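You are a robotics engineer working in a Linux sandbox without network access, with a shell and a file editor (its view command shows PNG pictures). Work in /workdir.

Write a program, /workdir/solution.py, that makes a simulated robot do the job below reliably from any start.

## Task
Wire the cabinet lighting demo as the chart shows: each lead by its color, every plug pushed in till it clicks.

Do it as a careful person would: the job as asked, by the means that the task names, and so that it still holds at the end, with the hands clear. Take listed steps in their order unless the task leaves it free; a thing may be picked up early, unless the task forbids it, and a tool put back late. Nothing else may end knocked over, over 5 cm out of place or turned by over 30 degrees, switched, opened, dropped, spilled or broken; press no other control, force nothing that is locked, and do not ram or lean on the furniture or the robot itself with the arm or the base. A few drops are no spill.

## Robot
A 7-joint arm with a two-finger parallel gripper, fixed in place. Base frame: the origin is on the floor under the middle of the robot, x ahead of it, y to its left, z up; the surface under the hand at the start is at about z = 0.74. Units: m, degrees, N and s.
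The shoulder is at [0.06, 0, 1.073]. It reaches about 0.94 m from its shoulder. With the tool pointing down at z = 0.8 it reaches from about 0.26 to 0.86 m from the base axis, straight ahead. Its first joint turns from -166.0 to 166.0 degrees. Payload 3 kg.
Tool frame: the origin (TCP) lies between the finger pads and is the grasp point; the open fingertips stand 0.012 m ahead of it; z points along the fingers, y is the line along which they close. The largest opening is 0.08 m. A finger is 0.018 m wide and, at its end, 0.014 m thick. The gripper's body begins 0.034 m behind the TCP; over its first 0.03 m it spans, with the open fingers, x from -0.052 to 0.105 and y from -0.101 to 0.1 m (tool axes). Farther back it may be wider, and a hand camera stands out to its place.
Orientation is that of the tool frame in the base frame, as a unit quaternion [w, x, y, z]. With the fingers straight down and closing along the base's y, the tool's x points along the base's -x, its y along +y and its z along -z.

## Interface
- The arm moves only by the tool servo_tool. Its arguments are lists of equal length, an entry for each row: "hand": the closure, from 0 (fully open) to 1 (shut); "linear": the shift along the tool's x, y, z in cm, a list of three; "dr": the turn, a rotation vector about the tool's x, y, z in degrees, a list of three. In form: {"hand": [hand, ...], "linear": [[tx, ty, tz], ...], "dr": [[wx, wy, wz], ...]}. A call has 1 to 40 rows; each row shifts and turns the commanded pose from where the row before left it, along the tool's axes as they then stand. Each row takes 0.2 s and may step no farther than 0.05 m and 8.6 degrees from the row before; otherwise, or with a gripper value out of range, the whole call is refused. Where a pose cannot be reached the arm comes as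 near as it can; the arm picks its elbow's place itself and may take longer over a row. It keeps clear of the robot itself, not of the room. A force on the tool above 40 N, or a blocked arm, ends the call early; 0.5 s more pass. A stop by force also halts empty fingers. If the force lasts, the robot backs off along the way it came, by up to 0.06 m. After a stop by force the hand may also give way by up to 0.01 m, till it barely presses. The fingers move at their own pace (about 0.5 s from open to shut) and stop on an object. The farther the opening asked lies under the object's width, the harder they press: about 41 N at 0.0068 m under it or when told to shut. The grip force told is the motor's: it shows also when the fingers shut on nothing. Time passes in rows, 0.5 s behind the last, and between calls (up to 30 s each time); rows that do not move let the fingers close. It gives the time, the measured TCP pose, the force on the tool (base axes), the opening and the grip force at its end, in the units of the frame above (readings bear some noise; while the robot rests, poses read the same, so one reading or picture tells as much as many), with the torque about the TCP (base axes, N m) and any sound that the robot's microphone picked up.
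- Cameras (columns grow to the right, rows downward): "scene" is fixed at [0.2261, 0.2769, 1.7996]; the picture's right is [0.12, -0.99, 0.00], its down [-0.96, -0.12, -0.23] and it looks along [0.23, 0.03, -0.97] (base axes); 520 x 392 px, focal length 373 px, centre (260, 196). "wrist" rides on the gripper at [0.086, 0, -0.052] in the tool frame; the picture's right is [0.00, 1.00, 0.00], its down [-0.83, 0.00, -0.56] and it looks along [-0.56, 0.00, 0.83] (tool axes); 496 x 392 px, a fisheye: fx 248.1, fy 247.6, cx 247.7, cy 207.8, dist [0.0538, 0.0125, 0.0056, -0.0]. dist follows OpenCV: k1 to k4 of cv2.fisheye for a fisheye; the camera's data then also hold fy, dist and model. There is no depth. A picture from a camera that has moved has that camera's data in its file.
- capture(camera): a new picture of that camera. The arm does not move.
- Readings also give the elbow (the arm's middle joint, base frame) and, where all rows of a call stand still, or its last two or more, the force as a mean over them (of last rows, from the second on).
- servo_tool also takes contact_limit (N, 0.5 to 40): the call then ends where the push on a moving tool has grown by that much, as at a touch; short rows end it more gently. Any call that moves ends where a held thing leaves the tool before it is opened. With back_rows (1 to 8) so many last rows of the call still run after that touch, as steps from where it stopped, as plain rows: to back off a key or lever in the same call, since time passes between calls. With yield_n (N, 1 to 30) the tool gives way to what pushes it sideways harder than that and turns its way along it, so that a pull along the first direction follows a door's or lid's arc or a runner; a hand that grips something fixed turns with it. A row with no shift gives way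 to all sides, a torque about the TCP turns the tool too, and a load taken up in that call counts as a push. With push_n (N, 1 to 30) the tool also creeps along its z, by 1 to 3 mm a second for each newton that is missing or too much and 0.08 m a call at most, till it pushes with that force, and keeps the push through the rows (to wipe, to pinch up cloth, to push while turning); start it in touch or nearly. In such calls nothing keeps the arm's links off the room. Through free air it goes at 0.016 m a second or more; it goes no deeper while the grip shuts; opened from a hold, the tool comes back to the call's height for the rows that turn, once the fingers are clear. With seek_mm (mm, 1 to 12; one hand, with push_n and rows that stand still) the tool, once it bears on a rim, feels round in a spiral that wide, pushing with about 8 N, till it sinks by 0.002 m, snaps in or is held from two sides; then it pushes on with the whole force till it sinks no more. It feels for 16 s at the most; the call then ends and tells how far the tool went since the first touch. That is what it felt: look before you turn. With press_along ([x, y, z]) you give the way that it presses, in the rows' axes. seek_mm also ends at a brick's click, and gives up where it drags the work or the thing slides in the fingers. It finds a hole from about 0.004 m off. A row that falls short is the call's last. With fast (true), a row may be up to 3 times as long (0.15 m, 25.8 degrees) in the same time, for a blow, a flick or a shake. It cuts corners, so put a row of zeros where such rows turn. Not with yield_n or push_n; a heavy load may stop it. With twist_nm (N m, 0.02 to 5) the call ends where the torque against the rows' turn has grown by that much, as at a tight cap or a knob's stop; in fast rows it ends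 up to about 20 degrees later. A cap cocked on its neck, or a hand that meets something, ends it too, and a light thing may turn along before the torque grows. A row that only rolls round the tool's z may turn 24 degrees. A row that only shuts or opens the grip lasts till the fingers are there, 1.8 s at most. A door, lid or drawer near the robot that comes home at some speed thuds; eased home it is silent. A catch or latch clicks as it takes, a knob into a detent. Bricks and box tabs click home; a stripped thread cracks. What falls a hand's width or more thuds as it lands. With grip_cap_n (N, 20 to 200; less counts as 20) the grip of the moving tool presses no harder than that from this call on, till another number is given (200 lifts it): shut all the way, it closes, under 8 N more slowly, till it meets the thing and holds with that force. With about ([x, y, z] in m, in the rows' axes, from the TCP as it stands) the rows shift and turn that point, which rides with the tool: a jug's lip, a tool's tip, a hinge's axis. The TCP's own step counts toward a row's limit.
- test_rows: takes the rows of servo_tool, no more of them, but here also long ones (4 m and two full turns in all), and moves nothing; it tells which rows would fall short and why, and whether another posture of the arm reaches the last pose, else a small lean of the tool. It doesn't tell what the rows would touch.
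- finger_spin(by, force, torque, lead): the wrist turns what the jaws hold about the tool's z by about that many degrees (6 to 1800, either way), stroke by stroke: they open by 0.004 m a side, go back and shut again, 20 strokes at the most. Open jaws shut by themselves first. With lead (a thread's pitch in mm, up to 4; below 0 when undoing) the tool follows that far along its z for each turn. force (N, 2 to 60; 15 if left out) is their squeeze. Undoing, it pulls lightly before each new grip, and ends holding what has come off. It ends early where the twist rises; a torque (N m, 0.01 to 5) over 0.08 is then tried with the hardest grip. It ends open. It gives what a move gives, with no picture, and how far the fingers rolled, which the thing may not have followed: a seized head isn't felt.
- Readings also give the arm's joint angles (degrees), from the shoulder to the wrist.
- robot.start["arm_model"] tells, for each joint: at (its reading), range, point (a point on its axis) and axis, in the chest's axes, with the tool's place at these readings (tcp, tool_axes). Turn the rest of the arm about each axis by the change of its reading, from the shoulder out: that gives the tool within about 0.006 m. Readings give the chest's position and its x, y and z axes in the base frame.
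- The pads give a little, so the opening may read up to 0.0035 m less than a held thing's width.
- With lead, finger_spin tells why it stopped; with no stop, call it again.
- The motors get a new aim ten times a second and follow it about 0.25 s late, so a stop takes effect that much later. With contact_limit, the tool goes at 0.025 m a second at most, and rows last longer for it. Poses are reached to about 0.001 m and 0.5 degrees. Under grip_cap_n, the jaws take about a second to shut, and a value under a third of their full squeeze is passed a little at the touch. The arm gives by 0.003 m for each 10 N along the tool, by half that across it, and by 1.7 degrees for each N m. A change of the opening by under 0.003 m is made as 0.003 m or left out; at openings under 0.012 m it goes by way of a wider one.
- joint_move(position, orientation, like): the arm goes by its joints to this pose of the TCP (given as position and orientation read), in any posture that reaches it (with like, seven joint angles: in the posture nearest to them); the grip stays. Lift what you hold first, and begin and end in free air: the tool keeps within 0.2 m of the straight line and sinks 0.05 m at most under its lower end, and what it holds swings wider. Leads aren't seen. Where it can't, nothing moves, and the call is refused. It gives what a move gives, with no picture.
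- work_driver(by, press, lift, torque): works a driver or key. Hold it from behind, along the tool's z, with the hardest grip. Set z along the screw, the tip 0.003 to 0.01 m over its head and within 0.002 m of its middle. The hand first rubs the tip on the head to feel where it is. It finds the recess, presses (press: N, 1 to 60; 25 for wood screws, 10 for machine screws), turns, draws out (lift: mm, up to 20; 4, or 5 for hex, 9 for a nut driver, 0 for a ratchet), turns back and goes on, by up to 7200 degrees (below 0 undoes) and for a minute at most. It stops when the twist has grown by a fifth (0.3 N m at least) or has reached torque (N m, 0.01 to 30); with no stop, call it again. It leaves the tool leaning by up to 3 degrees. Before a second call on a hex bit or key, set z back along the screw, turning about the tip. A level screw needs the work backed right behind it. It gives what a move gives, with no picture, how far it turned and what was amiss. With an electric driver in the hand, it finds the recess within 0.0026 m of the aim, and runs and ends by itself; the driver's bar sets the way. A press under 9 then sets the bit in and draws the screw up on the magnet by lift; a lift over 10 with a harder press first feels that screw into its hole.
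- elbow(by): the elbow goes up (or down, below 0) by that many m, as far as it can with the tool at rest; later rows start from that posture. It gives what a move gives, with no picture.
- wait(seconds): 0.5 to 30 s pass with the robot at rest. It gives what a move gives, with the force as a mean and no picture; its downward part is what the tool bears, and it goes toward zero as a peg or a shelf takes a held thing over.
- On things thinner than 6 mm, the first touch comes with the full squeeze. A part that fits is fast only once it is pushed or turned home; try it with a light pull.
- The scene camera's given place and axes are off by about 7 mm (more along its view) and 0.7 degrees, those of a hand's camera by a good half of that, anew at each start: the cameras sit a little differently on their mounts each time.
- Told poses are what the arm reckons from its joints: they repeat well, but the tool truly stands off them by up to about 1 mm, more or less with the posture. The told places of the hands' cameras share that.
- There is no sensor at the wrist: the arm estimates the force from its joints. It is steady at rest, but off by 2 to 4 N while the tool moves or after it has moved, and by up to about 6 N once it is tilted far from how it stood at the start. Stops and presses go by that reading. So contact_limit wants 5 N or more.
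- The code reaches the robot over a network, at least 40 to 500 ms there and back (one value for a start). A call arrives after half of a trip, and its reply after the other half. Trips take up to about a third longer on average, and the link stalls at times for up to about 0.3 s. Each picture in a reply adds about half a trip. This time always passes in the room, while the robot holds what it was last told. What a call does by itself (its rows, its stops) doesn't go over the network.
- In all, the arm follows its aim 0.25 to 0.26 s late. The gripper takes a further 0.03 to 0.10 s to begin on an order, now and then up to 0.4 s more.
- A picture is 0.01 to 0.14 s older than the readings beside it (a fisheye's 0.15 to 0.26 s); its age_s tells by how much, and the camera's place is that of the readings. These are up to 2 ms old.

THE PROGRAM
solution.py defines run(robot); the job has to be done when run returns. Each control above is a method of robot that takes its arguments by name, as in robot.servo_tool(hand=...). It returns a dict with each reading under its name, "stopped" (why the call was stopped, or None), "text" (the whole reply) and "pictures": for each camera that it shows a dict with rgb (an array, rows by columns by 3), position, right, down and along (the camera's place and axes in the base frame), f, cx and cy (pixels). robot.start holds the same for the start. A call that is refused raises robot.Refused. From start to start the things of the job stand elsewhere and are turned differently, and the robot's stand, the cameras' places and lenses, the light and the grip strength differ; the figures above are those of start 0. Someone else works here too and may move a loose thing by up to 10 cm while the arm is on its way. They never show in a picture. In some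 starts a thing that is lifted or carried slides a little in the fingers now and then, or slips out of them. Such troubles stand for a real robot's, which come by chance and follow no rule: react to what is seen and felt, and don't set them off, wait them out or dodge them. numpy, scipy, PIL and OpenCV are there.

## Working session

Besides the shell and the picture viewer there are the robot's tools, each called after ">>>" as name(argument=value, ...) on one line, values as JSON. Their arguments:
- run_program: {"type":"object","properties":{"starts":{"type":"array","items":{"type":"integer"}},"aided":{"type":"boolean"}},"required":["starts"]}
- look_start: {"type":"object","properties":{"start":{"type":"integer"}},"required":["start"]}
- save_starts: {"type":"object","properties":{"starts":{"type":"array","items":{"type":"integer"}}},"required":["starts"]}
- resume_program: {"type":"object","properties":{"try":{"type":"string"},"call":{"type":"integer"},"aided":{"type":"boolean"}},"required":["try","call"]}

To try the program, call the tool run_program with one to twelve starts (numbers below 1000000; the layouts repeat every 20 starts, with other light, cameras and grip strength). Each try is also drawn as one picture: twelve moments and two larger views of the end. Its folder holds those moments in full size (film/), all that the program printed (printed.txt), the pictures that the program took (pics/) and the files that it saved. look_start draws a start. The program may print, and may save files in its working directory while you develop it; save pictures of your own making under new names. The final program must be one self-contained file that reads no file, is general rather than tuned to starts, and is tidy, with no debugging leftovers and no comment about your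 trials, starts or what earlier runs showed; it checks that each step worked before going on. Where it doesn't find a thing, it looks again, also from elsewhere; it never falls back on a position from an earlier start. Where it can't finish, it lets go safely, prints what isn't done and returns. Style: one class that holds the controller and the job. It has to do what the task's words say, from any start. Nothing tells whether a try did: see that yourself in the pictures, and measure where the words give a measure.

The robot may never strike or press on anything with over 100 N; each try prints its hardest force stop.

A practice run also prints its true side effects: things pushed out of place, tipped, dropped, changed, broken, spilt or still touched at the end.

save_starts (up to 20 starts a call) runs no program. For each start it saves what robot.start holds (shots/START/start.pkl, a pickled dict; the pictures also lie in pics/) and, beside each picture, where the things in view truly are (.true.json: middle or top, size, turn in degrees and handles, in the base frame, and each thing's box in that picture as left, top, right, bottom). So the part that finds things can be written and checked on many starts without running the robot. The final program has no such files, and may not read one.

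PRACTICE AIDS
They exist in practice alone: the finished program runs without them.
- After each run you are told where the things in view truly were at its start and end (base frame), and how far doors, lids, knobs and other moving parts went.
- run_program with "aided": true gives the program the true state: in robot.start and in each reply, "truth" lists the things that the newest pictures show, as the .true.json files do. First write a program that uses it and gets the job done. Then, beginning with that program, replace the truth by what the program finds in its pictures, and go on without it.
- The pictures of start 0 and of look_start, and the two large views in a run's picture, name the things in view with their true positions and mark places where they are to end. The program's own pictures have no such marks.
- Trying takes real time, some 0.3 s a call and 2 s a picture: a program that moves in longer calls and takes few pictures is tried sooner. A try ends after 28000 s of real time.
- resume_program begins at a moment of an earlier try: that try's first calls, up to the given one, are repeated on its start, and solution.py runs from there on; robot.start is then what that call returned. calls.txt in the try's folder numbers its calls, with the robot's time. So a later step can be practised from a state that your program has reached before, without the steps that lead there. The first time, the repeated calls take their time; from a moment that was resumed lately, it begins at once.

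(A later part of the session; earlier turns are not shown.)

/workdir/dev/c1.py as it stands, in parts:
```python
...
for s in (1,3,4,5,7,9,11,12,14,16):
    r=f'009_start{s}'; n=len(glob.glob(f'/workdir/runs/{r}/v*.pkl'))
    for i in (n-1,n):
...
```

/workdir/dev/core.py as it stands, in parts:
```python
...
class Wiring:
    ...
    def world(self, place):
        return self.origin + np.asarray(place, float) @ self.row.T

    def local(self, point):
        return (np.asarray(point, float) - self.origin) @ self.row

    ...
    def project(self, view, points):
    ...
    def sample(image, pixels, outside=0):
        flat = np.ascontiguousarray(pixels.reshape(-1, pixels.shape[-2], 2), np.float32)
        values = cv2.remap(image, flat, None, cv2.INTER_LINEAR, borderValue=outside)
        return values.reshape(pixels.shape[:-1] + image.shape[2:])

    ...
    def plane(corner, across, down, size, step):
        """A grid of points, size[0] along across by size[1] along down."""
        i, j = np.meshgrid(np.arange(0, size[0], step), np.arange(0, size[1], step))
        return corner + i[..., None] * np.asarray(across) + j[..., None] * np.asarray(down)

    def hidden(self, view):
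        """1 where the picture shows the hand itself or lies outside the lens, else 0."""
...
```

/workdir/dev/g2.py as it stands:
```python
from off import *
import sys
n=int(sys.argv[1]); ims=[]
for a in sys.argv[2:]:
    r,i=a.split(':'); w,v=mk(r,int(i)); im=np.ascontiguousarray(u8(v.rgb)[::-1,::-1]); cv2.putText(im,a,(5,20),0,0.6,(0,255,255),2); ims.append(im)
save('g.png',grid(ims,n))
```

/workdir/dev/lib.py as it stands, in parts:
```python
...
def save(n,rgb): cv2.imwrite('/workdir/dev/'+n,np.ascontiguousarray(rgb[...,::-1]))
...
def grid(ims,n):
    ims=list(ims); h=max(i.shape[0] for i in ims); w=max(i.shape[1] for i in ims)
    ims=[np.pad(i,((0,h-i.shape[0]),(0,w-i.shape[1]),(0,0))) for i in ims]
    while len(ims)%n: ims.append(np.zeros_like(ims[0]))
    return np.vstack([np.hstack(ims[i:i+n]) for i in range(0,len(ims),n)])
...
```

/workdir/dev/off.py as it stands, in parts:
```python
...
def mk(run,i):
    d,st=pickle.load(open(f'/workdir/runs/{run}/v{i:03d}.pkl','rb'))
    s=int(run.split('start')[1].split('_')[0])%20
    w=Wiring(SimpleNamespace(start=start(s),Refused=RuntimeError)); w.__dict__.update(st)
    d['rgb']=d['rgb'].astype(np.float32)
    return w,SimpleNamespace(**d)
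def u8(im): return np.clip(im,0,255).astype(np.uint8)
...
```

>>> run_program(starts=[0,2,4,6])

```text
start 0: the program ran to its end; ended at 631 s after 396 calls; force stops 0; side effects: none; picture: runs/010_start0/film.png
truly, at the start (base frame, m): purple lead middle [0.275, 0.32, 0.743]; purple plug middle [0.36, 0.399, 0.746], turned -67.0 degrees; purple plug middle [0.391, 0.326, 0.746], turned -67.0 degrees; yellow lead middle [0.167, 0.48, 0.743]; yellow plug middle [0.26, 0.55, 0.746], turned -74.0 degrees; yellow plug middle [0.283, 0.473, 0.746], turned -74.0 degrees; orange lead middle [0.433, 0.244, 0.743]; orange plug middle [0.489, 0.346, 0.746], turned -49.0 degrees; orange plug middle [0.541, 0.286, 0.746], turned -49.0 degrees; red lead middle [0.728, -0.13, 0.743]; red plug middle [0.748, -0.015, 0.746], turned -30.0 degrees; red plug middle [0.817, -0.055, 0.746], turned -30.0 degrees; green lead middle [0.531, 0.141, 0.743]; green plug middle [0.558, 0.255, 0.746], turned -33.0 degrees; green plug middle [0.625, 0.211, 0.746], turned -33.0 degrees; blue lead middle [0.533, 0.052, 0.744]
truly, at the end (base frame, m): purple lead middle [0.375, 0.407, 0.755]; purple plug middle [0.358, 0.556, 0.77], turned -45.0 degrees; purple plug middle [0.524, 0.389, 0.77], turned -45.0 degrees; yellow lead middle [0.38, 0.381, 0.756]; yellow plug middle [0.425, 0.488, 0.77], turned -45.0 degrees; yellow plug middle [0.491, 0.423, 0.77], turned -45.0 degrees; orange lead middle [0.513, 0.248, 0.756]; orange plug middle [0.557, 0.356, 0.77], turned -45.0 degrees; orange plug middle [0.622, 0.29, 0.771], turned -43.0 degrees; red lead middle [0.677, 0.108, 0.759]; red plug middle [0.653, 0.26, 0.771], turned -45.0 degrees; red plug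 middle [0.828, 0.085, 0.77], turned -45.0 degrees; green lead middle [0.713, 0.076, 0.758]; green plug middle [0.684, 0.229, 0.77], turned -45.0 degrees; green plug middle [0.867, 0.046, 0.77], turned -45.0 degrees; blue lead middle [0.679, 0.083, 0.753]
All twelve plugs clicked in as the chart shows.

start 2: the program ran to its end; ended at 697 s after 391 calls; force stops 0; side effects: none; picture: runs/010_start2/film.png
truly, at the start (base frame, m): purple lead middle [0.195, 0.421, 0.743]; purple plug middle [0.273, 0.508, 0.746], turned -62.0 degrees; purple plug middle [0.311, 0.437, 0.746], turned -62.0 degrees; yellow lead middle [0.134, 0.525, 0.743]; yellow plug middle [0.204, 0.618, 0.746], turned -57.0 degrees; yellow plug middle [0.248, 0.551, 0.746], turned -57.0 degrees; orange lead middle [0.302, 0.299, 0.743]; orange plug middle [0.364, 0.398, 0.746], turned -53.0 degrees; orange plug middle [0.413, 0.334, 0.746], turned -53.0 degrees; red lead middle [0.553, -0.016, 0.742]; red plug middle [0.642, 0.059, 0.746], turned -71.0 degrees; red plug middle [0.669, -0.016, 0.746], turned -71.0 degrees; green lead middle [0.391, 0.244, 0.743]; green plug middle [0.479, 0.321, 0.746], turned -69.0 degrees; green plug middle [0.508, 0.246, 0.746], turned -69.0 degrees; blue lead middle [0.502, 0.076, 0.743]
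truly, at the end (base frame, m): purple lead middle [0.305, 0.478, 0.755]; purple plug middle [0.287, 0.626, 0.77], turned -45.0 degrees; purple plug middle [0.453, 0.46, 0.77], turned -45.0 degrees; yellow lead middle [0.31, 0.451, 0.755]; yellow plug middle [0.354, 0.559, 0.77], turned -44.0 degrees; yellow plug middle [0.42, 0.493, 0.77], turned -45.0 degrees; orange lead middle [0.444, 0.316, 0.757]; orange plug middle [0.486, 0.427, 0.77], turned -45.0 degrees; orange plug middle [0.551, 0.362, 0.771], turned -45.0 degrees; red lead middle [0.605, 0.18, 0.758]; red plug middle [0.582, 0.331, 0.77], turned -45.0 degrees; red plug middle [0.757, 0.156, 0.77], turned -45.0 degrees; green lead middle [0.643, 0.146, 0.76]; green plug middle [0.614, 0.299, 0.77], turned -45.0 degrees; green plug middle [0.796, 0.116, 0.771], turned -43.0 degrees; blue lead middle [0.612, 0.151, 0.753]
All twelve plugs clicked in as the chart shows.

start 4: the program ran to its end; ended at 699 s after 425 calls; force stops 0; side effects: none; picture: runs/010_start4/film.png
truly, at the start (base frame, m): purple lead middle [0.352, 0.385, 0.743]; purple plug middle [0.398, 0.49, 0.746], turned -42.0 degrees; purple plug middle [0.459, 0.438, 0.746], turned -45.0 degrees; yellow lead middle [0.243, 0.357, 0.741]; yellow plug middle [0.252, 0.474, 0.746], turned -23.0 degrees; yellow plug middle [0.33, 0.435, 0.748], turned -29.0 degrees; orange lead middle [0.429, 0.256, 0.744]; orange plug middle [0.51, 0.343, 0.746], turned -63.0 degrees; orange plug middle [0.544, 0.269, 0.746], turned -62.0 degrees; red lead middle [0.73, -0.076, 0.743]; red plug middle [0.785, 0.026, 0.746], turned -48.0 degrees; red plug middle [0.838, -0.033, 0.746], turned -48.0 degrees; green lead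 middle [0.517, 0.236, 0.743]; green plug middle [0.599, 0.318, 0.746], turned -65.0 degrees; green plug middle [0.633, 0.245, 0.746], turned -65.0 degrees; blue lead middle [0.566, 0.072, 0.743]
truly, at the end (base frame, m): purple lead middle [0.411, 0.442, 0.756]; purple plug middle [0.393, 0.591, 0.77], turned -45.0 degrees; purple plug middle [0.559, 0.425, 0.771], turned -45.0 degrees; yellow lead middle [0.418, 0.414, 0.755]; yellow plug middle [0.46, 0.524, 0.77], turned -45.0 degrees; yellow plug middle [0.526, 0.458, 0.77], turned -45.0 degrees; orange lead middle [0.55, 0.281, 0.757]; orange plug middle [0.592, 0.391, 0.771], turned -45.0 degrees; orange plug middle [0.657, 0.326, 0.771], turned -45.0 degrees; red lead middle [0.712, 0.144, 0.76]; red plug middle [0.688, 0.295, 0.771], turned -45.0 degrees; red plug middle [0.863, 0.121, 0.77], turned -45.0 degrees; green lead middle [0.743, 0.115, 0.758]; green plug middle [0.72, 0.263, 0.77], turned -42.0 degrees; green plug middle [0.901, 0.082, 0.77], turned -48.0 degrees; blue lead middle [0.715, 0.118, 0.753]
Trying again: the yellow plug is no longer where it lay.
All twelve plugs clicked in as the chart shows.

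start 6: the program ran to its end; ended at 713 s after 461 calls; force stops 0; side effects: none; picture: runs/010_start6/film.png
truly, at the start (base frame, m): purple lead middle [0.265, 0.493, 0.744]; purple plug middle [0.351, 0.573, 0.746], turned -64.0 degrees; purple plug middle [0.381, 0.499, 0.746], turned -69.0 degrees; yellow lead middle [0.225, 0.583, 0.744]; yellow plug middle [0.227, 0.703, 0.746], turned -19.0 degrees; yellow plug middle [0.299, 0.67, 0.746], turned -23.0 degrees; orange lead middle [0.368, 0.454, 0.743]; orange plug middle [0.442, 0.544, 0.746], turned -60.0 degrees; orange plug middle [0.483, 0.475, 0.746], turned -60.0 degrees; red lead middle [0.635, 0.04, 0.742]; red plug middle [0.684, 0.146, 0.746], turned -45.0 degrees; red plug middle [0.741, 0.09, 0.746], turned -45.0 degrees; green lead middle [0.585, 0.245, 0.743]; green plug middle [0.582, 0.362, 0.746], turned -19.0 degrees; green plug middle [0.658, 0.337, 0.746], turned -18.0 degrees; blue lead middle [0.571, 0.165, 0.744]
truly, at the end (base frame, m): purple lead middle [0.375, 0.548, 0.755]; purple plug middle [0.358, 0.697, 0.77], turned -44.0 degrees; purple plug middle [0.524, 0.531, 0.77], turned -45.0 degrees; yellow lead middle [0.38, 0.522, 0.756]; yellow plug middle [0.425, 0.63, 0.77], turned -45.0 degrees; yellow plug middle [0.491, 0.564, 0.77], turned -45.0 degrees; orange lead middle [0.507, 0.396, 0.755]; orange plug middle [0.556, 0.498, 0.77], turned -47.0 degrees; orange plug middle [0.622, 0.433, 0.77], turned -47.0 degrees; red lead middle [0.677, 0.25, 0.758]; red plug middle [0.653, 0.401, 0.77], turned -44.0 degrees; red plug middle [0.828, 0.227, 0.77], turned -45.0 degrees; green lead middle [0.719, 0.213, 0.76]; green plug middle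 [0.684, 0.37, 0.77], turned -45.0 degrees; green plug middle [0.867, 0.188, 0.77], turned -45.0 degrees; blue lead middle [0.67, 0.234, 0.753]
All twelve plugs clicked in as the chart shows.
```

```bash
cd /workdir/runs; tail -qn1 010*/log.txt
```

```text
real 549 cpu 17
real 578 cpu 18
real 613 cpu 20
real 642 cpu 21
```

```bash
cd /workdir/runs; cat 010_start4/log.txt | cut -c1-150; for s in 0 2 6; do echo == $s; grep -E 'tow|STOP|HEARD|\*\*\*|NO SNAP|aside|row |chart' 010_start$s/log.txt | cut -c1-170; done; cd ../dev; cat > fin.py <<'E'
from off import *
import sys
ims=[]
for r in sys.argv[1:]:
    n=len(glob.glob(f'/workdir/runs/{r}/v*.pkl'))
    acc=None
    for i in range(n-3,n+1):
        w,v=mk(r,i)
        P=w.plane(w.world((-0.02,0.03,0.022)),w.row[:,0],-w.row[:,1],(0.89,0.25),0.0012)
        px=w.project(v,P); im=w.sample(v.rgb,px); ok=w.sample(w.hidden(v),px,1)<0.5
        d=np.abs(w.local(P)[...,0]-w.local(v.position)[0])+10*(~ok)
        if acc is None: acc,best=im,d
        else: m=d<best; acc[m]=im[m]; best=np.minimum(best,d)
    im=np.ascontiguousarray(u8(acc*1.15)); cv2.putText(im,r,(5,200),0,0.6,(0,255,255),2); ims.append(im)
save('g.png',grid(ims,2))
E
python3 fin.py 010_start0 010_start2 010_start4 010_start6
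```

```text
row 0.92 [0.35  0.647 0.74 ] 45.0
row 0.92 [0.357 0.647 0.74 ] 45.0
chart [('pyypoorgbbrg', 61)]
adjust 0.06 [5, 7, 6, 7, 6, 4, 3] [ 1.5  3.9 -6.2  4.2  2.8  1. ] [0.3509 0.6495 0.7397] 45.01
adjust 0.06 [5, 7, 6, 7, 6, 4, 3] [ 1.5  3.9 -6.2  4.2  2.8  1. ] [0.3509 0.6495 0.7397] 45.01
scan () v13 {'r': [[0.83, -0.14], [0.75, -0.13]], 'o': [[0.4, -0.13], [0.33, -0.11]], 'y': [[0.05, -0.19], [0.13, -0.17]], 'g': [[0.48, -0.09], [0.41,
BLUE t56 v14 (0.568 -0.142 b-24 f0.89 s1.00) (0.641 -0.175 b-24 f0.87 s1.00)
 take (0.641 -0.175 b-24 f0.87 s1.00) v14 -> 9 cord 40 {} clut 0 tilt 20 back 5 sw 0 op 26
  hover v15 [ 0.6 -0.1 -1. ] [ 1.  1. -1.] fit 0.87
  shut w11.0 h15.7
  hold v16 d [1.1 1.1 0.4] [ 0.   0.4 -0.1] fit 0.76 w 0.011 F [-1.  1. -1.]
  push [-0.  -3.8  0.8] -> [ 0.1 12.1 -0.6] 4.4s [-2. -9.  1.] OK
BLUE t95 v17 (0.562 -0.128 b37 f0.89 s1.00)
 take (0.562 -0.128 b37 f0.89 s1.00) v17 -> 8 cord 40 {} clut 0 tilt 15 back 5 sw 0 op 26
  hover v18 [ 0.6 -0.1 -0.4] [-1.  2. -0.] fit 0.86
  shut w11.2 h14.9
  hold v19 d [0.5 1.1 0.7] [-0.1 -0.   0. ] fit 0.87 w 0.0112 F [ 1.  0. -0.]
  push [-0.1 -3.8  0.2] -> [ 0.3 12.  -0.3] 4.3s [-1. -9.  1.] OK
GREEN t131 v20 (0.409 -0.060 b-21 f0.89 s0.99) (0.484 -0.088 b-20 f0.87 s0.99)
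 take (0.484 -0.088 b-20 f0.87 s0.99) v20 -> None cord 40 {} clut 0 tilt 15 back 5 sw 0 op 26
 aside 0.602
  hover v21 [ 0.6 -0.1 -2. ] [ 0. -0. -0.] fit 0.87
  shut w11.0 h15.8
GREEN t163 v22 (0.409 -0.059 b2 f0.90 s0.99) (0.621 -0.101 b-28 f0.85 s1.00)
 take (0.409 -0.059 b-0 f0.87 s0.99) v23 -> 7 cord 40 {'orange': 22} clut 0 tilt 15 back 5 sw 0 op 26
  hover v24 [ 0.3 -0.2 -0.3] [-1.  1.  0.] fit 0.80
  shut w11.0 h15.0
  hold v25 d [0.4 1.5 0.3] [ 0.1 -0.7  0. ] fit 0.87 w 0.011 F [-1.  1.  1.]
  push [-0.4 -3.8 -0.6] -> [-0.3 11.6 -0.2] 11.4s [-2. -9.  0.] OK
GREEN t211 v26 (0.619 -0.102 b-34 f0.87 s0.99)
 take (0.619 -0.102 b-34 f0.87 s0.99) v26 -> 11 cord 40 {} clut 0 tilt 20 back 5 sw 0 op 26
  hover v27 [-0.4 -0.5  0.8] [-2.  5.  1.] fit 0.84
  shut w11.0 h16.6
  hold v28 d [1.3 1.3 0.2] [ 0.1  2.8 -0.1] fit 0.50 w 0.011 F [-1. -0. -0.]
  push [ 0.3 -3.7 -0.6] -> [-0.2 11.   0.3] 3.8s [ -3. -10.   1.] OK
RED t252 v29 (0.746 -0.135 b-3 f0.89 s1.00) (0.826 -0.139 b-2 f0.89 s1.00)
 take (0.746 -0.135 b-3 f0.89 s1.00) v29 -> None cord 40 {} clut 0 tilt 15 back 5 sw 0 op 26
 aside 0.665
  hover v30 [-0.1 -0.1 -0.4] [ 0.  1. -1.] fit 0.84
  shut w11.0 h15.3
RED t283 v31 (0.642 -0.089 b-2 f0.92 s1.00) (0.825 -0.137 b-29 f0.89 s1.00)
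 take (0.824 -0.137 b-29 f0.89 s1.00) v32 -> 10 cord 40 {} clut 3 tilt 20 back 5 sw 0 op 26
  hover v33 [-0.4 -0.3  0.2] [-1.  2.  1.] fit 0.87
  shut w11.0 h15.8
  hold v34 d [0.6 1.1 0.1] [-0.   0.6 -0.1] fit 0.84 w 0.011 F [-1.  0.  1.]
  push [-0.1 -3.9  0.3] -> [ 0.2 10.7  0. ] 4.2s [-2. -9.  0.] OK
RED t325 v35 (0.636 -0.090 b7 f0.87 s1.00)
 take (0.636 -0.090 b7 f0.87 s1.00) v35 -> 6 cord 40 {} clut 2 tilt 15 back 5 sw 0 op 19
  hover v36 [ 0.4  0.1 -0.9] [ 4. -1. -0.] fit 0.83
  STOP t335 stopped in row 5: the force on the tool changed by as much as was asked; the commanded pose now lies on the row's line, as far along as th
  shut w10.6 h25.3
  hold v37 d [0.1 1.4 1.4] [ 0.   5.6 -0.2] fit 0.87 w 0.0106 F [-1. -0.  1.]
  push [-0.1 -4.   0. ] -> [ 0.1 12.5 -0.9] 4.3s [-0. -8.  1.] OK
ORANGE t363 v38 (0.334 -0.105 b32 f0.87 s1.00) (0.598 -0.110 b-25 f0.66 s0.82)
 take (0.600 -0.106 b-37 f0.67 s0.81) v39 -> 5 cord 40 {'red': 6, 'blue': -5} clut 77 tilt 15 back 13 sw 0 op 19
 tow ('3.9', array([ 0.564, -0.157,  0.012]), array([-0.042, -0.062,  0.   ]), array([ 0.559, -0.164,  0.006]))
  STOP t377 stopped in row 11: the force on the tool changed by as much as was asked; the commanded pose now lies on the row's line, as far along as t
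  shut w1.3 h12.4
ORANGE t390 v40 (0.333 -0.105 b33 f0.90 s0.99) (0.556 -0.167 b-36 f0.89 s1.00)
 take (0.556 -0.166 b-37 f0.87 s1.00) v41 -> 5 cord 40 {} clut 0 tilt 15 back 5 sw 0 op 26
  hover v42 [-0.5 -0.2  0.6] [-0.  3.  0.] fit 0.86
  shut w11.0 h15.9
  hold v43 d [ 1.6  1.5 -0.4] [-0.  -0.3  0.1] fit 0.84 w 0.011 F [0. 1. 0.]
  push [-0.  -4.2 -0.3] -> [-0.5 11.6 -0.3] 4.7s [-1. -9.  1.] OK
ORANGE t433 v44 (0.334 -0.105 b29 f0.87 s1.00)
 take (0.334 -0.105 b29 f0.87 s1.00) v44 -> 4 cord 40 {} clut 0 tilt 15 back 5 sw 0 op 26
  hover v45 [-0.4  0.4  0.7] [ 0.  6. -1.] fit 0.84
  shut w11.0 h16.1
  hold v46 d [ 0.5  1.2 -0.3] [0.  0.8 0. ] fit 0.87 w 0.011 F [-1.  0. -1.]
  push [-0.2 -4.4 -0.3] -> [ 0.1 11.4 -0.8] 4.7s [-2. -9.  0.] OK
PURPLE t469 v47 (0.144 -0.081 b3 f0.87 s0.98) (0.224 -0.074 b0 f0.89 s1.00)
YELLOW t472 v48 (0.053 -0.195 b21 f0.87 s1.00) (0.136 -0.167 b15 f0.89 s0.97)
 take (0.136 -0.167 b15 f0.89 s0.97) v48 -> None cord 40 {} clut 39 tilt 15 back 13 sw 0 op 26
 tow ('6.5', array([ 0.146, -0.199,  0.012]), array([ 0.01 , -0.028,  0.   ]), array([ 0.143, -0.191,  0.006]))
  STOP t482 stopped in row 12: the force on the tool changed by as much as was asked; the commanded pose now lies on the row's line, as far along as t
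  shut w2.5 h12.4
YELLOW t493 v49 (0.053 -0.195 b21 f0.87 s1.00) (0.142 -0.196 b21 f0.88 s1.00)
 take (0.142 -0.196 b21 f0.88 s1.00) v49 -> None cord 32 {} clut 1 tilt 15 back 5 sw 0 op 26
 aside 0.235
  hover v50 [-0.7  0.7  2.6] [-4.  2.  1.] fit 0.52
*** Trying again: the yellow plug is no longer where it lay.
YELLOW t505 v51 (0.053 -0.195 b22 f0.87 s1.00) (0.142 -0.196 b21 f0.86 s1.00)
 take (0.142 -0.196 b21 f0.86 s1.00) v51 -> None cord 32 {} clut 0 tilt 15 back 5 sw 0 op 26
 aside 0.235
  hover v52 [-0.5  0.6  1.9] [-8.  2. -0.] fit 0.68
  shut w11.4 h17.0
YELLOW t538 v53 (0.056 -0.192 b44 f0.89 s1.00) (0.254 -0.110 b-3 f0.90 s1.00)
 take (0.057 -0.192 b46 f0.87 s1.00) v54 -> 1 cord 40 {} clut 0 tilt 15 back 5 sw 0 op 26
  hover v55 [-0.3  0.4  0.6] [-1.  5. -1.] fit 0.83
  shut w11.0 h15.4
  hold v56 d [ 0.3  1.3 -0.1] [-0.   0.1  0.2] fit 0.82 w 0.011 F [-0.  0. -0.]
  push [ 0.1 -3.9  0. ] -> [-0.1 11.4 -0.5] 4.3s [-1. -9.  1.] OK
YELLOW t581 v57 (0.262 -0.101 b-14 f0.83 s1.00)
 take (0.262 -0.101 b-14 f0.83 s1.00) v57 -> 2 cord 40 {} clut 0 tilt 15 back 5 sw 0 op 26
  hover v58 [-0.3 -0.3  0.3] [-2.  3.  1.] fit 0.78
  shut w11.0 h14.9
  hold v59 d [ 1.3  1.4 -0.3] [-0.1  0.   0.1] fit 0.79 w 0.011 F [-1.  1.  0.]
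  push [-0.3 -3.7 -0.2] -> [-0.5 11.  -0.6] 4.4s [-0. -9.  0.] OK
PURPLE t614 v60 (0.135 -0.105 b4 f0.89 s0.98) (0.224 -0.074 b1 f0.89 s1.00)
 take (0.135 -0.105 b4 f0.89 s0.98) v60 -> 0 cord 32 {} clut 6 tilt 15 back 5 sw 0 op 19
  hover v61 [-0.1 -0.2 -0.1] [-0.  1. -0.] fit 0.86
  shut w11.0 h14.5
  hold v62 d [0.4 1.4 0.6] [-0.1 -1.1  0.1] fit 0.79 w 0.011 F [0. 1. 0.]
  push [-0.3 -3.8 -0.5] -> [ 0.2 11.6 -0.4] 4.6s [ 0. -9.  1.] OK
PURPLE t650 v63 (0.225 -0.074 b-11 f0.85 s0.98)
 take (0.225 -0.074 b-11 f0.85 s0.98) v63 -> 3 cord 40 {'yellow': 25} clut 0 tilt 15 back 5 sw 0 op 26
 tow None
  hover v64 [ 0.4 -0.2 -0.4] [-0. -2.  0.] fit 0.88
  shut w11.0 h15.1
  hold v65 d [0.9 1.3 0.5] [-0.  -0.5 -0.1] fit 0.86 w 0.011 F [-1. -0. -0.]
  push [-0.1 -3.9  0.2] -> [-0.2 11.6 -0.6] 4.5s [-1. -8.  0.] OK
 seat 0 v66 [-0.4  1.7  0.3] b-1 fit 0.75
 seat 1 v66 [-0.2  0.4  0.1] b-0 fit 0.84
 seat 2 v66 [0.2 0.8 0.1] b-0 fit 0.92
 seat 3 v67 [-1.   1.5 -0. ] b2 fit 0.90
 seat 4 v67 [-0.3  1.1 -0. ] b0 fit 0.89
 seat 5 v67 [0.2 0.9 0.1] b0 fit 0.92
 seat 8 v68 [ 0.2  0.7 -0.2] b-2 fit 0.90
 seat 6 v68 [-1.   1.3  0. ] b1 fit 0.90
 seat 7 v68 [ 0.6  0.2 -0. ] b3 fit 0.89
 seat 9 v69 [-0.4  1.  -0.2] b3 fit 0.64
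 seat 10 v69 [-0.1  0.9 -0.1] b-1 fit 0.89
 seat 11 v69 [-0.5  0.3 -0.3] b-8 fit 0.62
*** All twelve plugs clicked in as the chart shows.
real 613 cpu 20
== 0
row 0.90 [0.322 0.619 0.74 ] 45.0
row 0.93 [0.322 0.612 0.74 ] 45.0
chart [('pyypoorgbbrg', 88)]
 aside 0.646
  STOP t97 stopped in row 8: the force on the tool changed by as much as was asked; the commanded pose now lies on the row's line, as far along as the tool got w 0.019 F 
 aside 0.602
 aside 0.665
 aside 0.206
*** All twelve plugs clicked in as the chart shows.
== 2
row 0.88 [0.24  0.686 0.74 ] 45.0
row 0.89 [0.251 0.675 0.74 ] 45.0
chart [('pyypoorgbbrg', 86)]
 aside 0.665
 aside 0.602
 tow ('1.8', array([ 0.089, -0.127,  0.012]), array([-0.01 , -0.044,  0.   ]), array([ 0.087, -0.136,  0.006]))
  STOP t556 stopped in row 11: the force on the tool changed by as much as was asked; the commanded pose now lies on the row's line, as far along as the tool got w 0.0163
 aside 0.218
*** All twelve plugs clicked in as the chart shows.
== 6
row 0.85 [0.318 0.757 0.74 ] 45.0
row 0.93 [0.322 0.753 0.74 ] 45.0
chart [('pyypoorgbbrg', 76)]
 tow None
 aside 0.602
 tow ('6.6', array([ 0.592, -0.197,  0.012]), array([-0.046, -0.111,  0.   ]), array([ 0.589, -0.204,  0.006]))
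  STOP t276 stopped in row 11: the force on the tool changed by as much as was asked; the commanded pose now lies on the row's line, as far along as the tool got w 0.016 
  STOP t283 stopped in row 23: the force on the tool changed by as much as was asked; the commanded pose now lies on the row's line, as far along as the tool got w 0.0012
 tow ('2.4', array([ 0.574, -0.204,  0.012]), array([-0.014, -0.043,  0.   ]), array([ 0.571, -0.212,  0.006]))
  STOP t299 stopped in row 12: the force on the tool changed by as much as was asked; the commanded pose now lies on the row's line, as far along as the tool got w 0.0164
 aside 0.422
 tow ('3.3', array([ 0.289, -0.18 ,  0.012]), array([-0.025, -0.037,  0.   ]), array([ 0.289, -0.18 ,  0.006]))
  STOP t489 stopped in row 10: the force on the tool changed by as much as was asked; the commanded pose now lies on the row's line, as far along as the tool got w 0.016 
 tow ('27.6', array([ 0.175, -0.171,  0.012]), array([ 0.014, -0.119,  0.   ]), array([ 0.147, -0.134,  0.006]))
  STOP t585 stopped in row 11: the force on the tool changed by as much as was asked; the commanded pose now lies on the row's line, as far along as the tool got w 0.016 
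 aside 0.235
*** All twelve plugs clicked in as the chart shows.
```

View /workdir/dev/g.png

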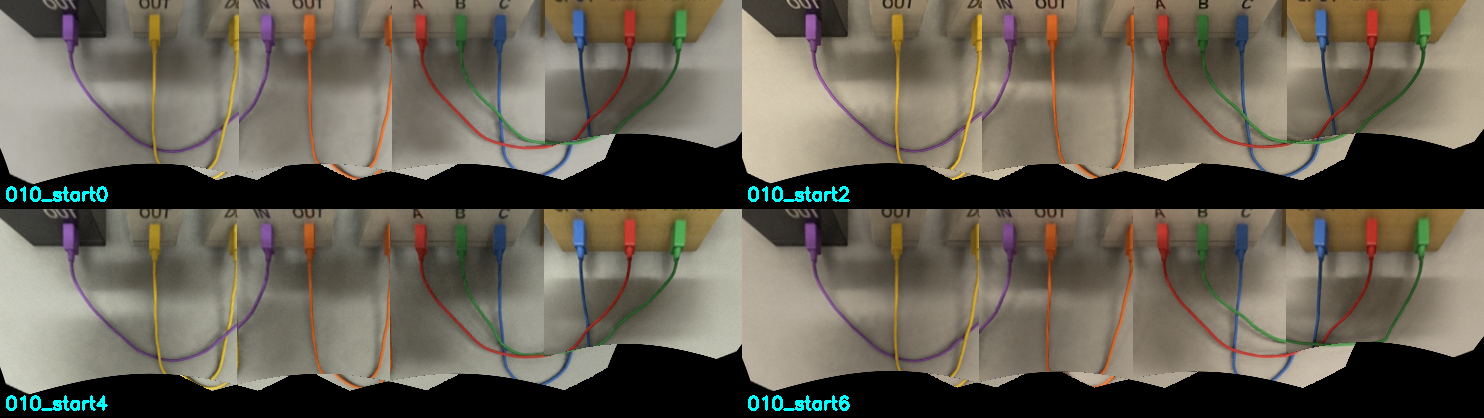

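```bash
cd /workdir/runs; grep -n -B8 -A14 "t276" 010_start6/log.txt | cut -c1-130; grep -B3 -A8 "27.6" 010_start6/log.txt | cut -c1-130; grep -h "STOP" 010_start4/log.txt | cut -c150-; grep -A3 -B3 " 33[3-6]\." 010_start4/calls.txt | head -20; cd ../dev; python3 g2.py 3 010_start4:35 010_start4:36 010_start4:37 010_start4:39 010_start4:48 010_start4:50
```

```text
40- take (0.466 -0.091 b27 f0.89 s0.99) v31 -> 7 cord 40 {} clut 0 tilt 15 back 5 sw 0 op 26
41-  hover v32 [ 0.   0.3 -0.1] [-1.  2. -1.] fit 0.80
42-  shut w10.9 h15.3
43-  hold v33 d [0.2 1.8 0.8] [-0.1 -1.1 -0.1] fit 0.74 w 0.0109 F [ 0. -0.  0.]
44-  push [-0.2 -4.5 -0. ] -> [-0.2 11.6  0.1] 4.4s [-1. -8.  2.] OK
45-GREEN t267 v34 (0.626 -0.095 b-5 f0.83 s0.98)
46- take (0.626 -0.095 b-5 f0.83 s0.98) v34 -> 11 cord 40 {'red': 8} clut 0 tilt 20 back 5 sw 0 op 26
47- tow ('6.6', array([ 0.592, -0.197,  0.012]), array([-0.046, -0.111,  0.   ]), array([ 0.589, -0.204,  0.006]))
48:  STOP t276 stopped in row 11: the force on the tool changed by as much as was asked; the commanded pose now lies on the row's 
49-  shut w1.2 h12.5
50-  STOP t283 stopped in row 23: the force on the tool changed by as much as was asked; the commanded pose now lies on the row's 
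51-GREEN t290 v35 (0.596 -0.178 b-42 f0.83 s0.96)
52- take (0.596 -0.178 b-42 f0.83 s0.96) v35 -> 11 cord 40 {} clut 61 tilt 25 back 2 sw 0 op 19
53- tow ('2.4', array([ 0.574, -0.204,  0.012]), array([-0.014, -0.043,  0.   ]), array([ 0.571, -0.212,  0.006]))
54-  STOP t299 stopped in row 12: the force on the tool changed by as much as was asked; the commanded pose now lies on the row's 
55-  shut w2.0 h12.4
56-GREEN t309 v36 (0.587 -0.220 b-65 f0.88 s0.99)
57- take (0.587 -0.220 b-65 f0.88 s0.99) v36 -> 11 cord 40 {} clut 3 tilt 20 back 5 sw 0 op 26
58-  hover v37 [-0.4 -0.4  0.8] [-2.  3.  0.] fit 0.85
59-  shut w10.9 h16.5
60-  hold v38 d [1.3 2.1 1.7] [ 0.1  1.  -0.2] fit 0.41 w 0.0109 F [-0. -0.  1.]
61-  push [-0.2 -3.5  0.1] -> [-0.6  9.3  1.8] 3.6s [ -2. -10.   2.] OK
62-YELLOW t360 v39 (-0.027 -0.101 b25 f0.88 s0.99) (0.048 -0.074 b23 f0.89 s1.00)
  push [ 0.1 -3.9  0.3] -> [ 0.  11.  -0.4] 4.3s [ 2. -9.  1.] OK
YELLOW t575 v58 (-0.007 -0.118 b54 f0.88 s1.00) (0.048 -0.070 b56 f0.87 s0.99)
 take (0.048 -0.070 b56 f0.87 s0.99) v58 -> None cord 40 {'purple': 18} clut 6 tilt 15 back 9 sw -12 op 31
 tow ('27.6', array([ 0.175, -0.171,  0.012]), array([ 0.014, -0.119,  0.   ]), array([ 0.147, -0.134,  0.006]))
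  STOP t585 stopped in row 11: the force on the tool changed by as much as was asked; the commanded pose now lies on the row's lin
  shut w2.0 h12.2
YELLOW t600 v59 (0.055 -0.175 b30 f0.88 s1.00) (0.147 -0.130 b10 f0.91 s0.98)
 take (0.147 -0.130 b10 f0.85 s0.98) v60 -> None cord 40 {} clut 22 tilt 20 back 2 sw 0 op 19
 aside 0.235
  hover v61 [-0.1  0.3  0.1] [ 3.  2. -1.] fit 0.83
  shut w10.9 h17.4
YELLOW t632 v62 (0.054 -0.173 b45 f0.88 s1.00) (0.234 -0.079 b0 f0.90 s1.00)
he tool got w 0.019 F [-0.4, 0.4, 0.7] [ 0.637 -0.094  0.025]
the tool got w 0.0156 F [-0.7, 0.7, 1.5] [ 0.564 -0.157  0.012]
the tool got w 0.016 F [-0.1, 0.1, 0.1] [ 0.146 -0.199  0.012]
200 329.1 s joint_move
201 330.3 s wait
202 330.5 s capture
203 333.1 s servo_tool
204 334.7 s servo_tool
205 336.0 s servo_tool
206 338.6 s servo_tool
207 342.8 s servo_tool
208 346.8 s servo_tool
```

View /workdir/dev/g.png

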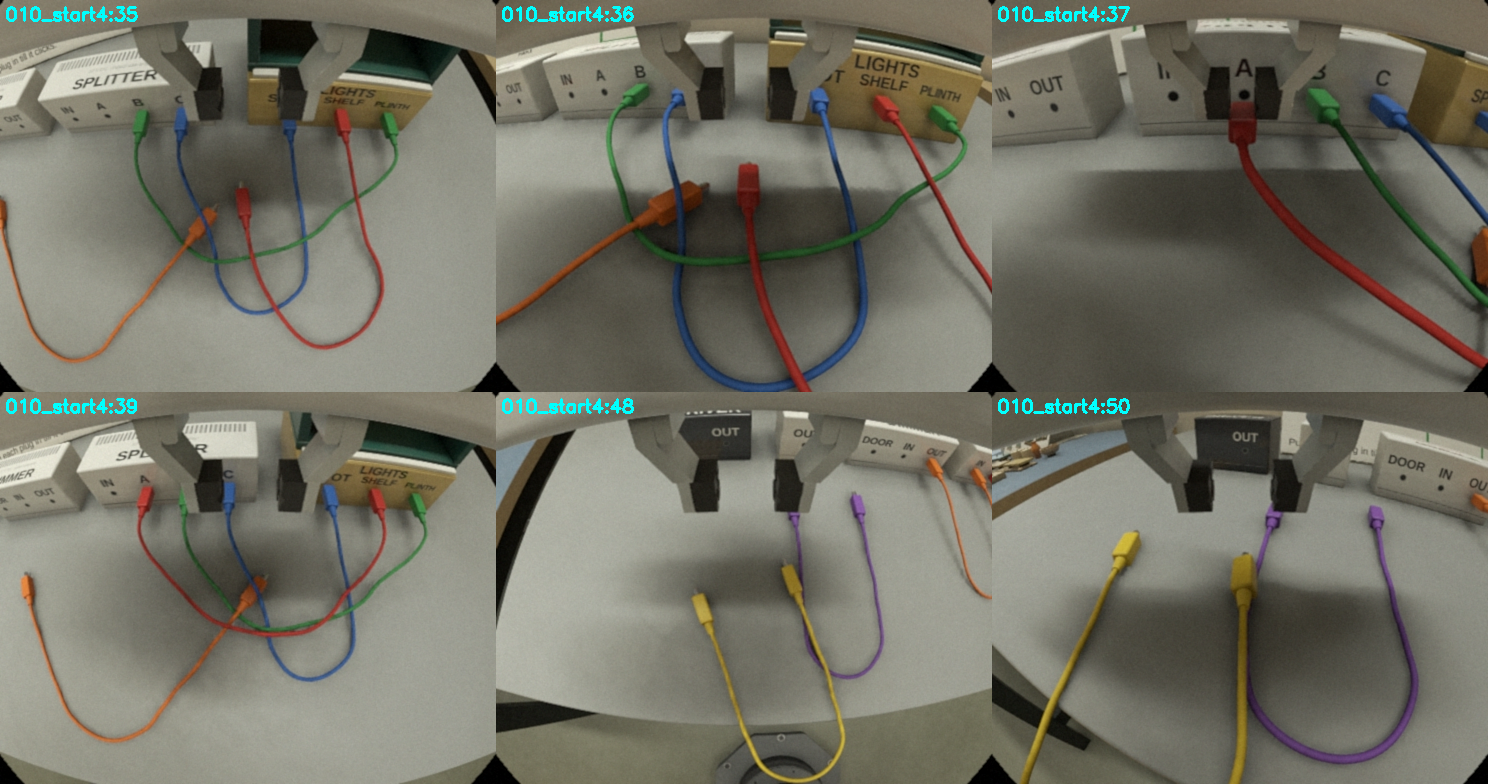

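```bash
cd /workdir/runs; grep -E "^[A-Z]|take|aside|tow" 010_start6/log.txt | cut -c1-120; cd ../dev; python3 g2.py 3 010_start6:28 010_start6:30 010_start6:34 010_start6:35 010_start6:36 010_start6:58
```

```text
ORANGE t53 v14 (0.238 -0.061 b-15 f0.89 s1.00) (0.316 -0.081 b-14 f0.87 s1.00)
PURPLE t55 v15 (0.153 -0.106 b-18 f0.89 s0.99) (0.227 -0.136 b-23 f0.87 s0.94)
BLUE t60 v16 (0.552 -0.131 b2 f0.89 s0.99) (0.633 -0.128 b2 f0.89 s1.00)
 take (0.552 -0.131 b2 f0.89 s0.99) v16 -> 8 cord 38 {} clut 11 tilt 15 back 5 sw 0 op 19
BLUE t94 v19 (0.634 -0.127 b-3 f0.85 s0.99)
 take (0.634 -0.127 b-3 f0.85 s0.99) v19 -> 9 cord 40 {} clut 0 tilt 20 back 5 sw 0 op 26
RED t128 v22 (0.690 -0.172 b0 f0.87 s1.00) (0.771 -0.171 b1 f0.87 s1.00)
 take (0.771 -0.171 b1 f0.87 s1.00) v22 -> 10 cord 37 {} clut 0 tilt 20 back 5 sw 0 op 26
RED t162 v25 (0.682 -0.165 b23 f0.87 s0.94)
 take (0.682 -0.165 b23 f0.87 s0.94) v25 -> 6 cord 40 {} clut 8 tilt 15 back 13 sw 0 op 26
GREEN t202 v28 (0.466 -0.091 b26 f0.88 s0.97) (0.538 -0.056 b27 f0.89 s0.99)
 take (0.538 -0.056 b27 f0.89 s0.99) v28 -> None cord 40 {'red': 19, 'blue': 31} clut 0 tilt 15 back 13 sw 0 op 19
 tow None
 aside 0.602
GREEN t231 v30 (0.465 -0.092 b27 f0.89 s0.98) (0.621 -0.099 b-1 f0.91 s1.00)
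 take (0.466 -0.091 b27 f0.89 s0.99) v31 -> 7 cord 40 {} clut 0 tilt 15 back 5 sw 0 op 26
GREEN t267 v34 (0.626 -0.095 b-5 f0.83 s0.98)
 take (0.626 -0.095 b-5 f0.83 s0.98) v34 -> 11 cord 40 {'red': 8} clut 0 tilt 20 back 5 sw 0 op 26
 tow ('6.6', array([ 0.592, -0.197,  0.012]), array([-0.046, -0.111,  0.   ]), array([ 0.589, -0.204,  0.006]))
GREEN t290 v35 (0.596 -0.178 b-42 f0.83 s0.96)
 take (0.596 -0.178 b-42 f0.83 s0.96) v35 -> 11 cord 40 {} clut 61 tilt 25 back 2 sw 0 op 19
 tow ('2.4', array([ 0.574, -0.204,  0.012]), array([-0.014, -0.043,  0.   ]), array([ 0.571, -0.212,  0.006]))
GREEN t309 v36 (0.587 -0.220 b-65 f0.88 s0.99)
 take (0.587 -0.220 b-65 f0.88 s0.99) v36 -> 11 cord 40 {} clut 3 tilt 20 back 5 sw 0 op 26
YELLOW t360 v39 (-0.027 -0.101 b25 f0.88 s0.99) (0.048 -0.074 b23 f0.89 s1.00)
ORANGE t363 v40 (0.237 -0.061 b-15 f0.89 s1.00) (0.315 -0.081 b-14 f0.87 s1.00)
 take (0.315 -0.081 b-14 f0.87 s1.00) v40 -> None cord 37 {} clut 0 tilt 15 back 5 sw 0 op 26
 aside 0.422
ORANGE t397 v42 (0.236 -0.062 b-21 f0.89 s0.99) (0.422 -0.099 b-38 f0.89 s1.00)
 take (0.236 -0.061 b-21 f0.87 s1.00) v43 -> 4 cord 40 {'purple': 21} clut 0 tilt 15 back 5 sw 0 op 26
ORANGE t442 v46 (0.420 -0.100 b-37 f0.87 s1.00)
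 take (0.420 -0.100 b-37 f0.87 s1.00) v46 -> 5 cord 40 {} clut 0 tilt 15 back 5 sw 0 op 26
PURPLE t476 v49 (0.152 -0.103 b-27 f0.87 s0.98) (0.324 -0.156 b-54 f0.89 s0.95)
 take (0.323 -0.156 b-54 f0.88 s0.96) v50 -> 3 cord 40 {} clut 35 tilt 20 back 2 sw 0 op 19
 tow ('3.3', array([ 0.289, -0.18 ,  0.012]), array([-0.025, -0.037,  0.   ]), array([ 0.289, -0.18 ,  0.006]))
PURPLE t501 v51 (0.152 -0.103 b-25 f0.92 s0.99) (0.298 -0.189 b-55 f0.89 s0.98)
 take (0.297 -0.189 b-56 f0.88 s0.99) v52 -> 3 cord 40 {} clut 0 tilt 15 back 5 sw 0 op 26
PURPLE t542 v55 (0.144 -0.054 b-0 f0.88 s0.99)
 take (0.144 -0.054 b-0 f0.88 s0.99) v55 -> 0 cord 40 {'yellow': 30} clut 0 tilt 15 back 5 sw 0 op 26
YELLOW t575 v58 (-0.007 -0.118 b54 f0.88 s1.00) (0.048 -0.070 b56 f0.87 s0.99)
 take (0.048 -0.070 b56 f0.87 s0.99) v58 -> None cord 40 {'purple': 18} clut 6 tilt 15 back 9 sw -12 op 31
 tow ('27.6', array([ 0.175, -0.171,  0.012]), array([ 0.014, -0.119,  0.   ]), array([ 0.147, -0.134,  0.006]))
YELLOW t600 v59 (0.055 -0.175 b30 f0.88 s1.00) (0.147 -0.130 b10 f0.91 s0.98)
 take (0.147 -0.130 b10 f0.85 s0.98) v60 -> None cord 40 {} clut 22 tilt 20 back 2 sw 0 op 19
 aside 0.235
YELLOW t632 v62 (0.054 -0.173 b45 f0.88 s1.00) (0.234 -0.079 b0 f0.90 s1.00)
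 take (0.055 -0.173 b46 f0.88 s1.00) v63 -> 1 cord 40 {} clut 0 tilt 15 back 5 sw 0 op 26
YELLOW t672 v66 (0.235 -0.076 b3 f0.85 s1.00)
 take (0.235 -0.076 b3 f0.85 s1.00) v66 -> 2 cord 40 {} clut 0 tilt 15 back 5 sw 0 op 26
```

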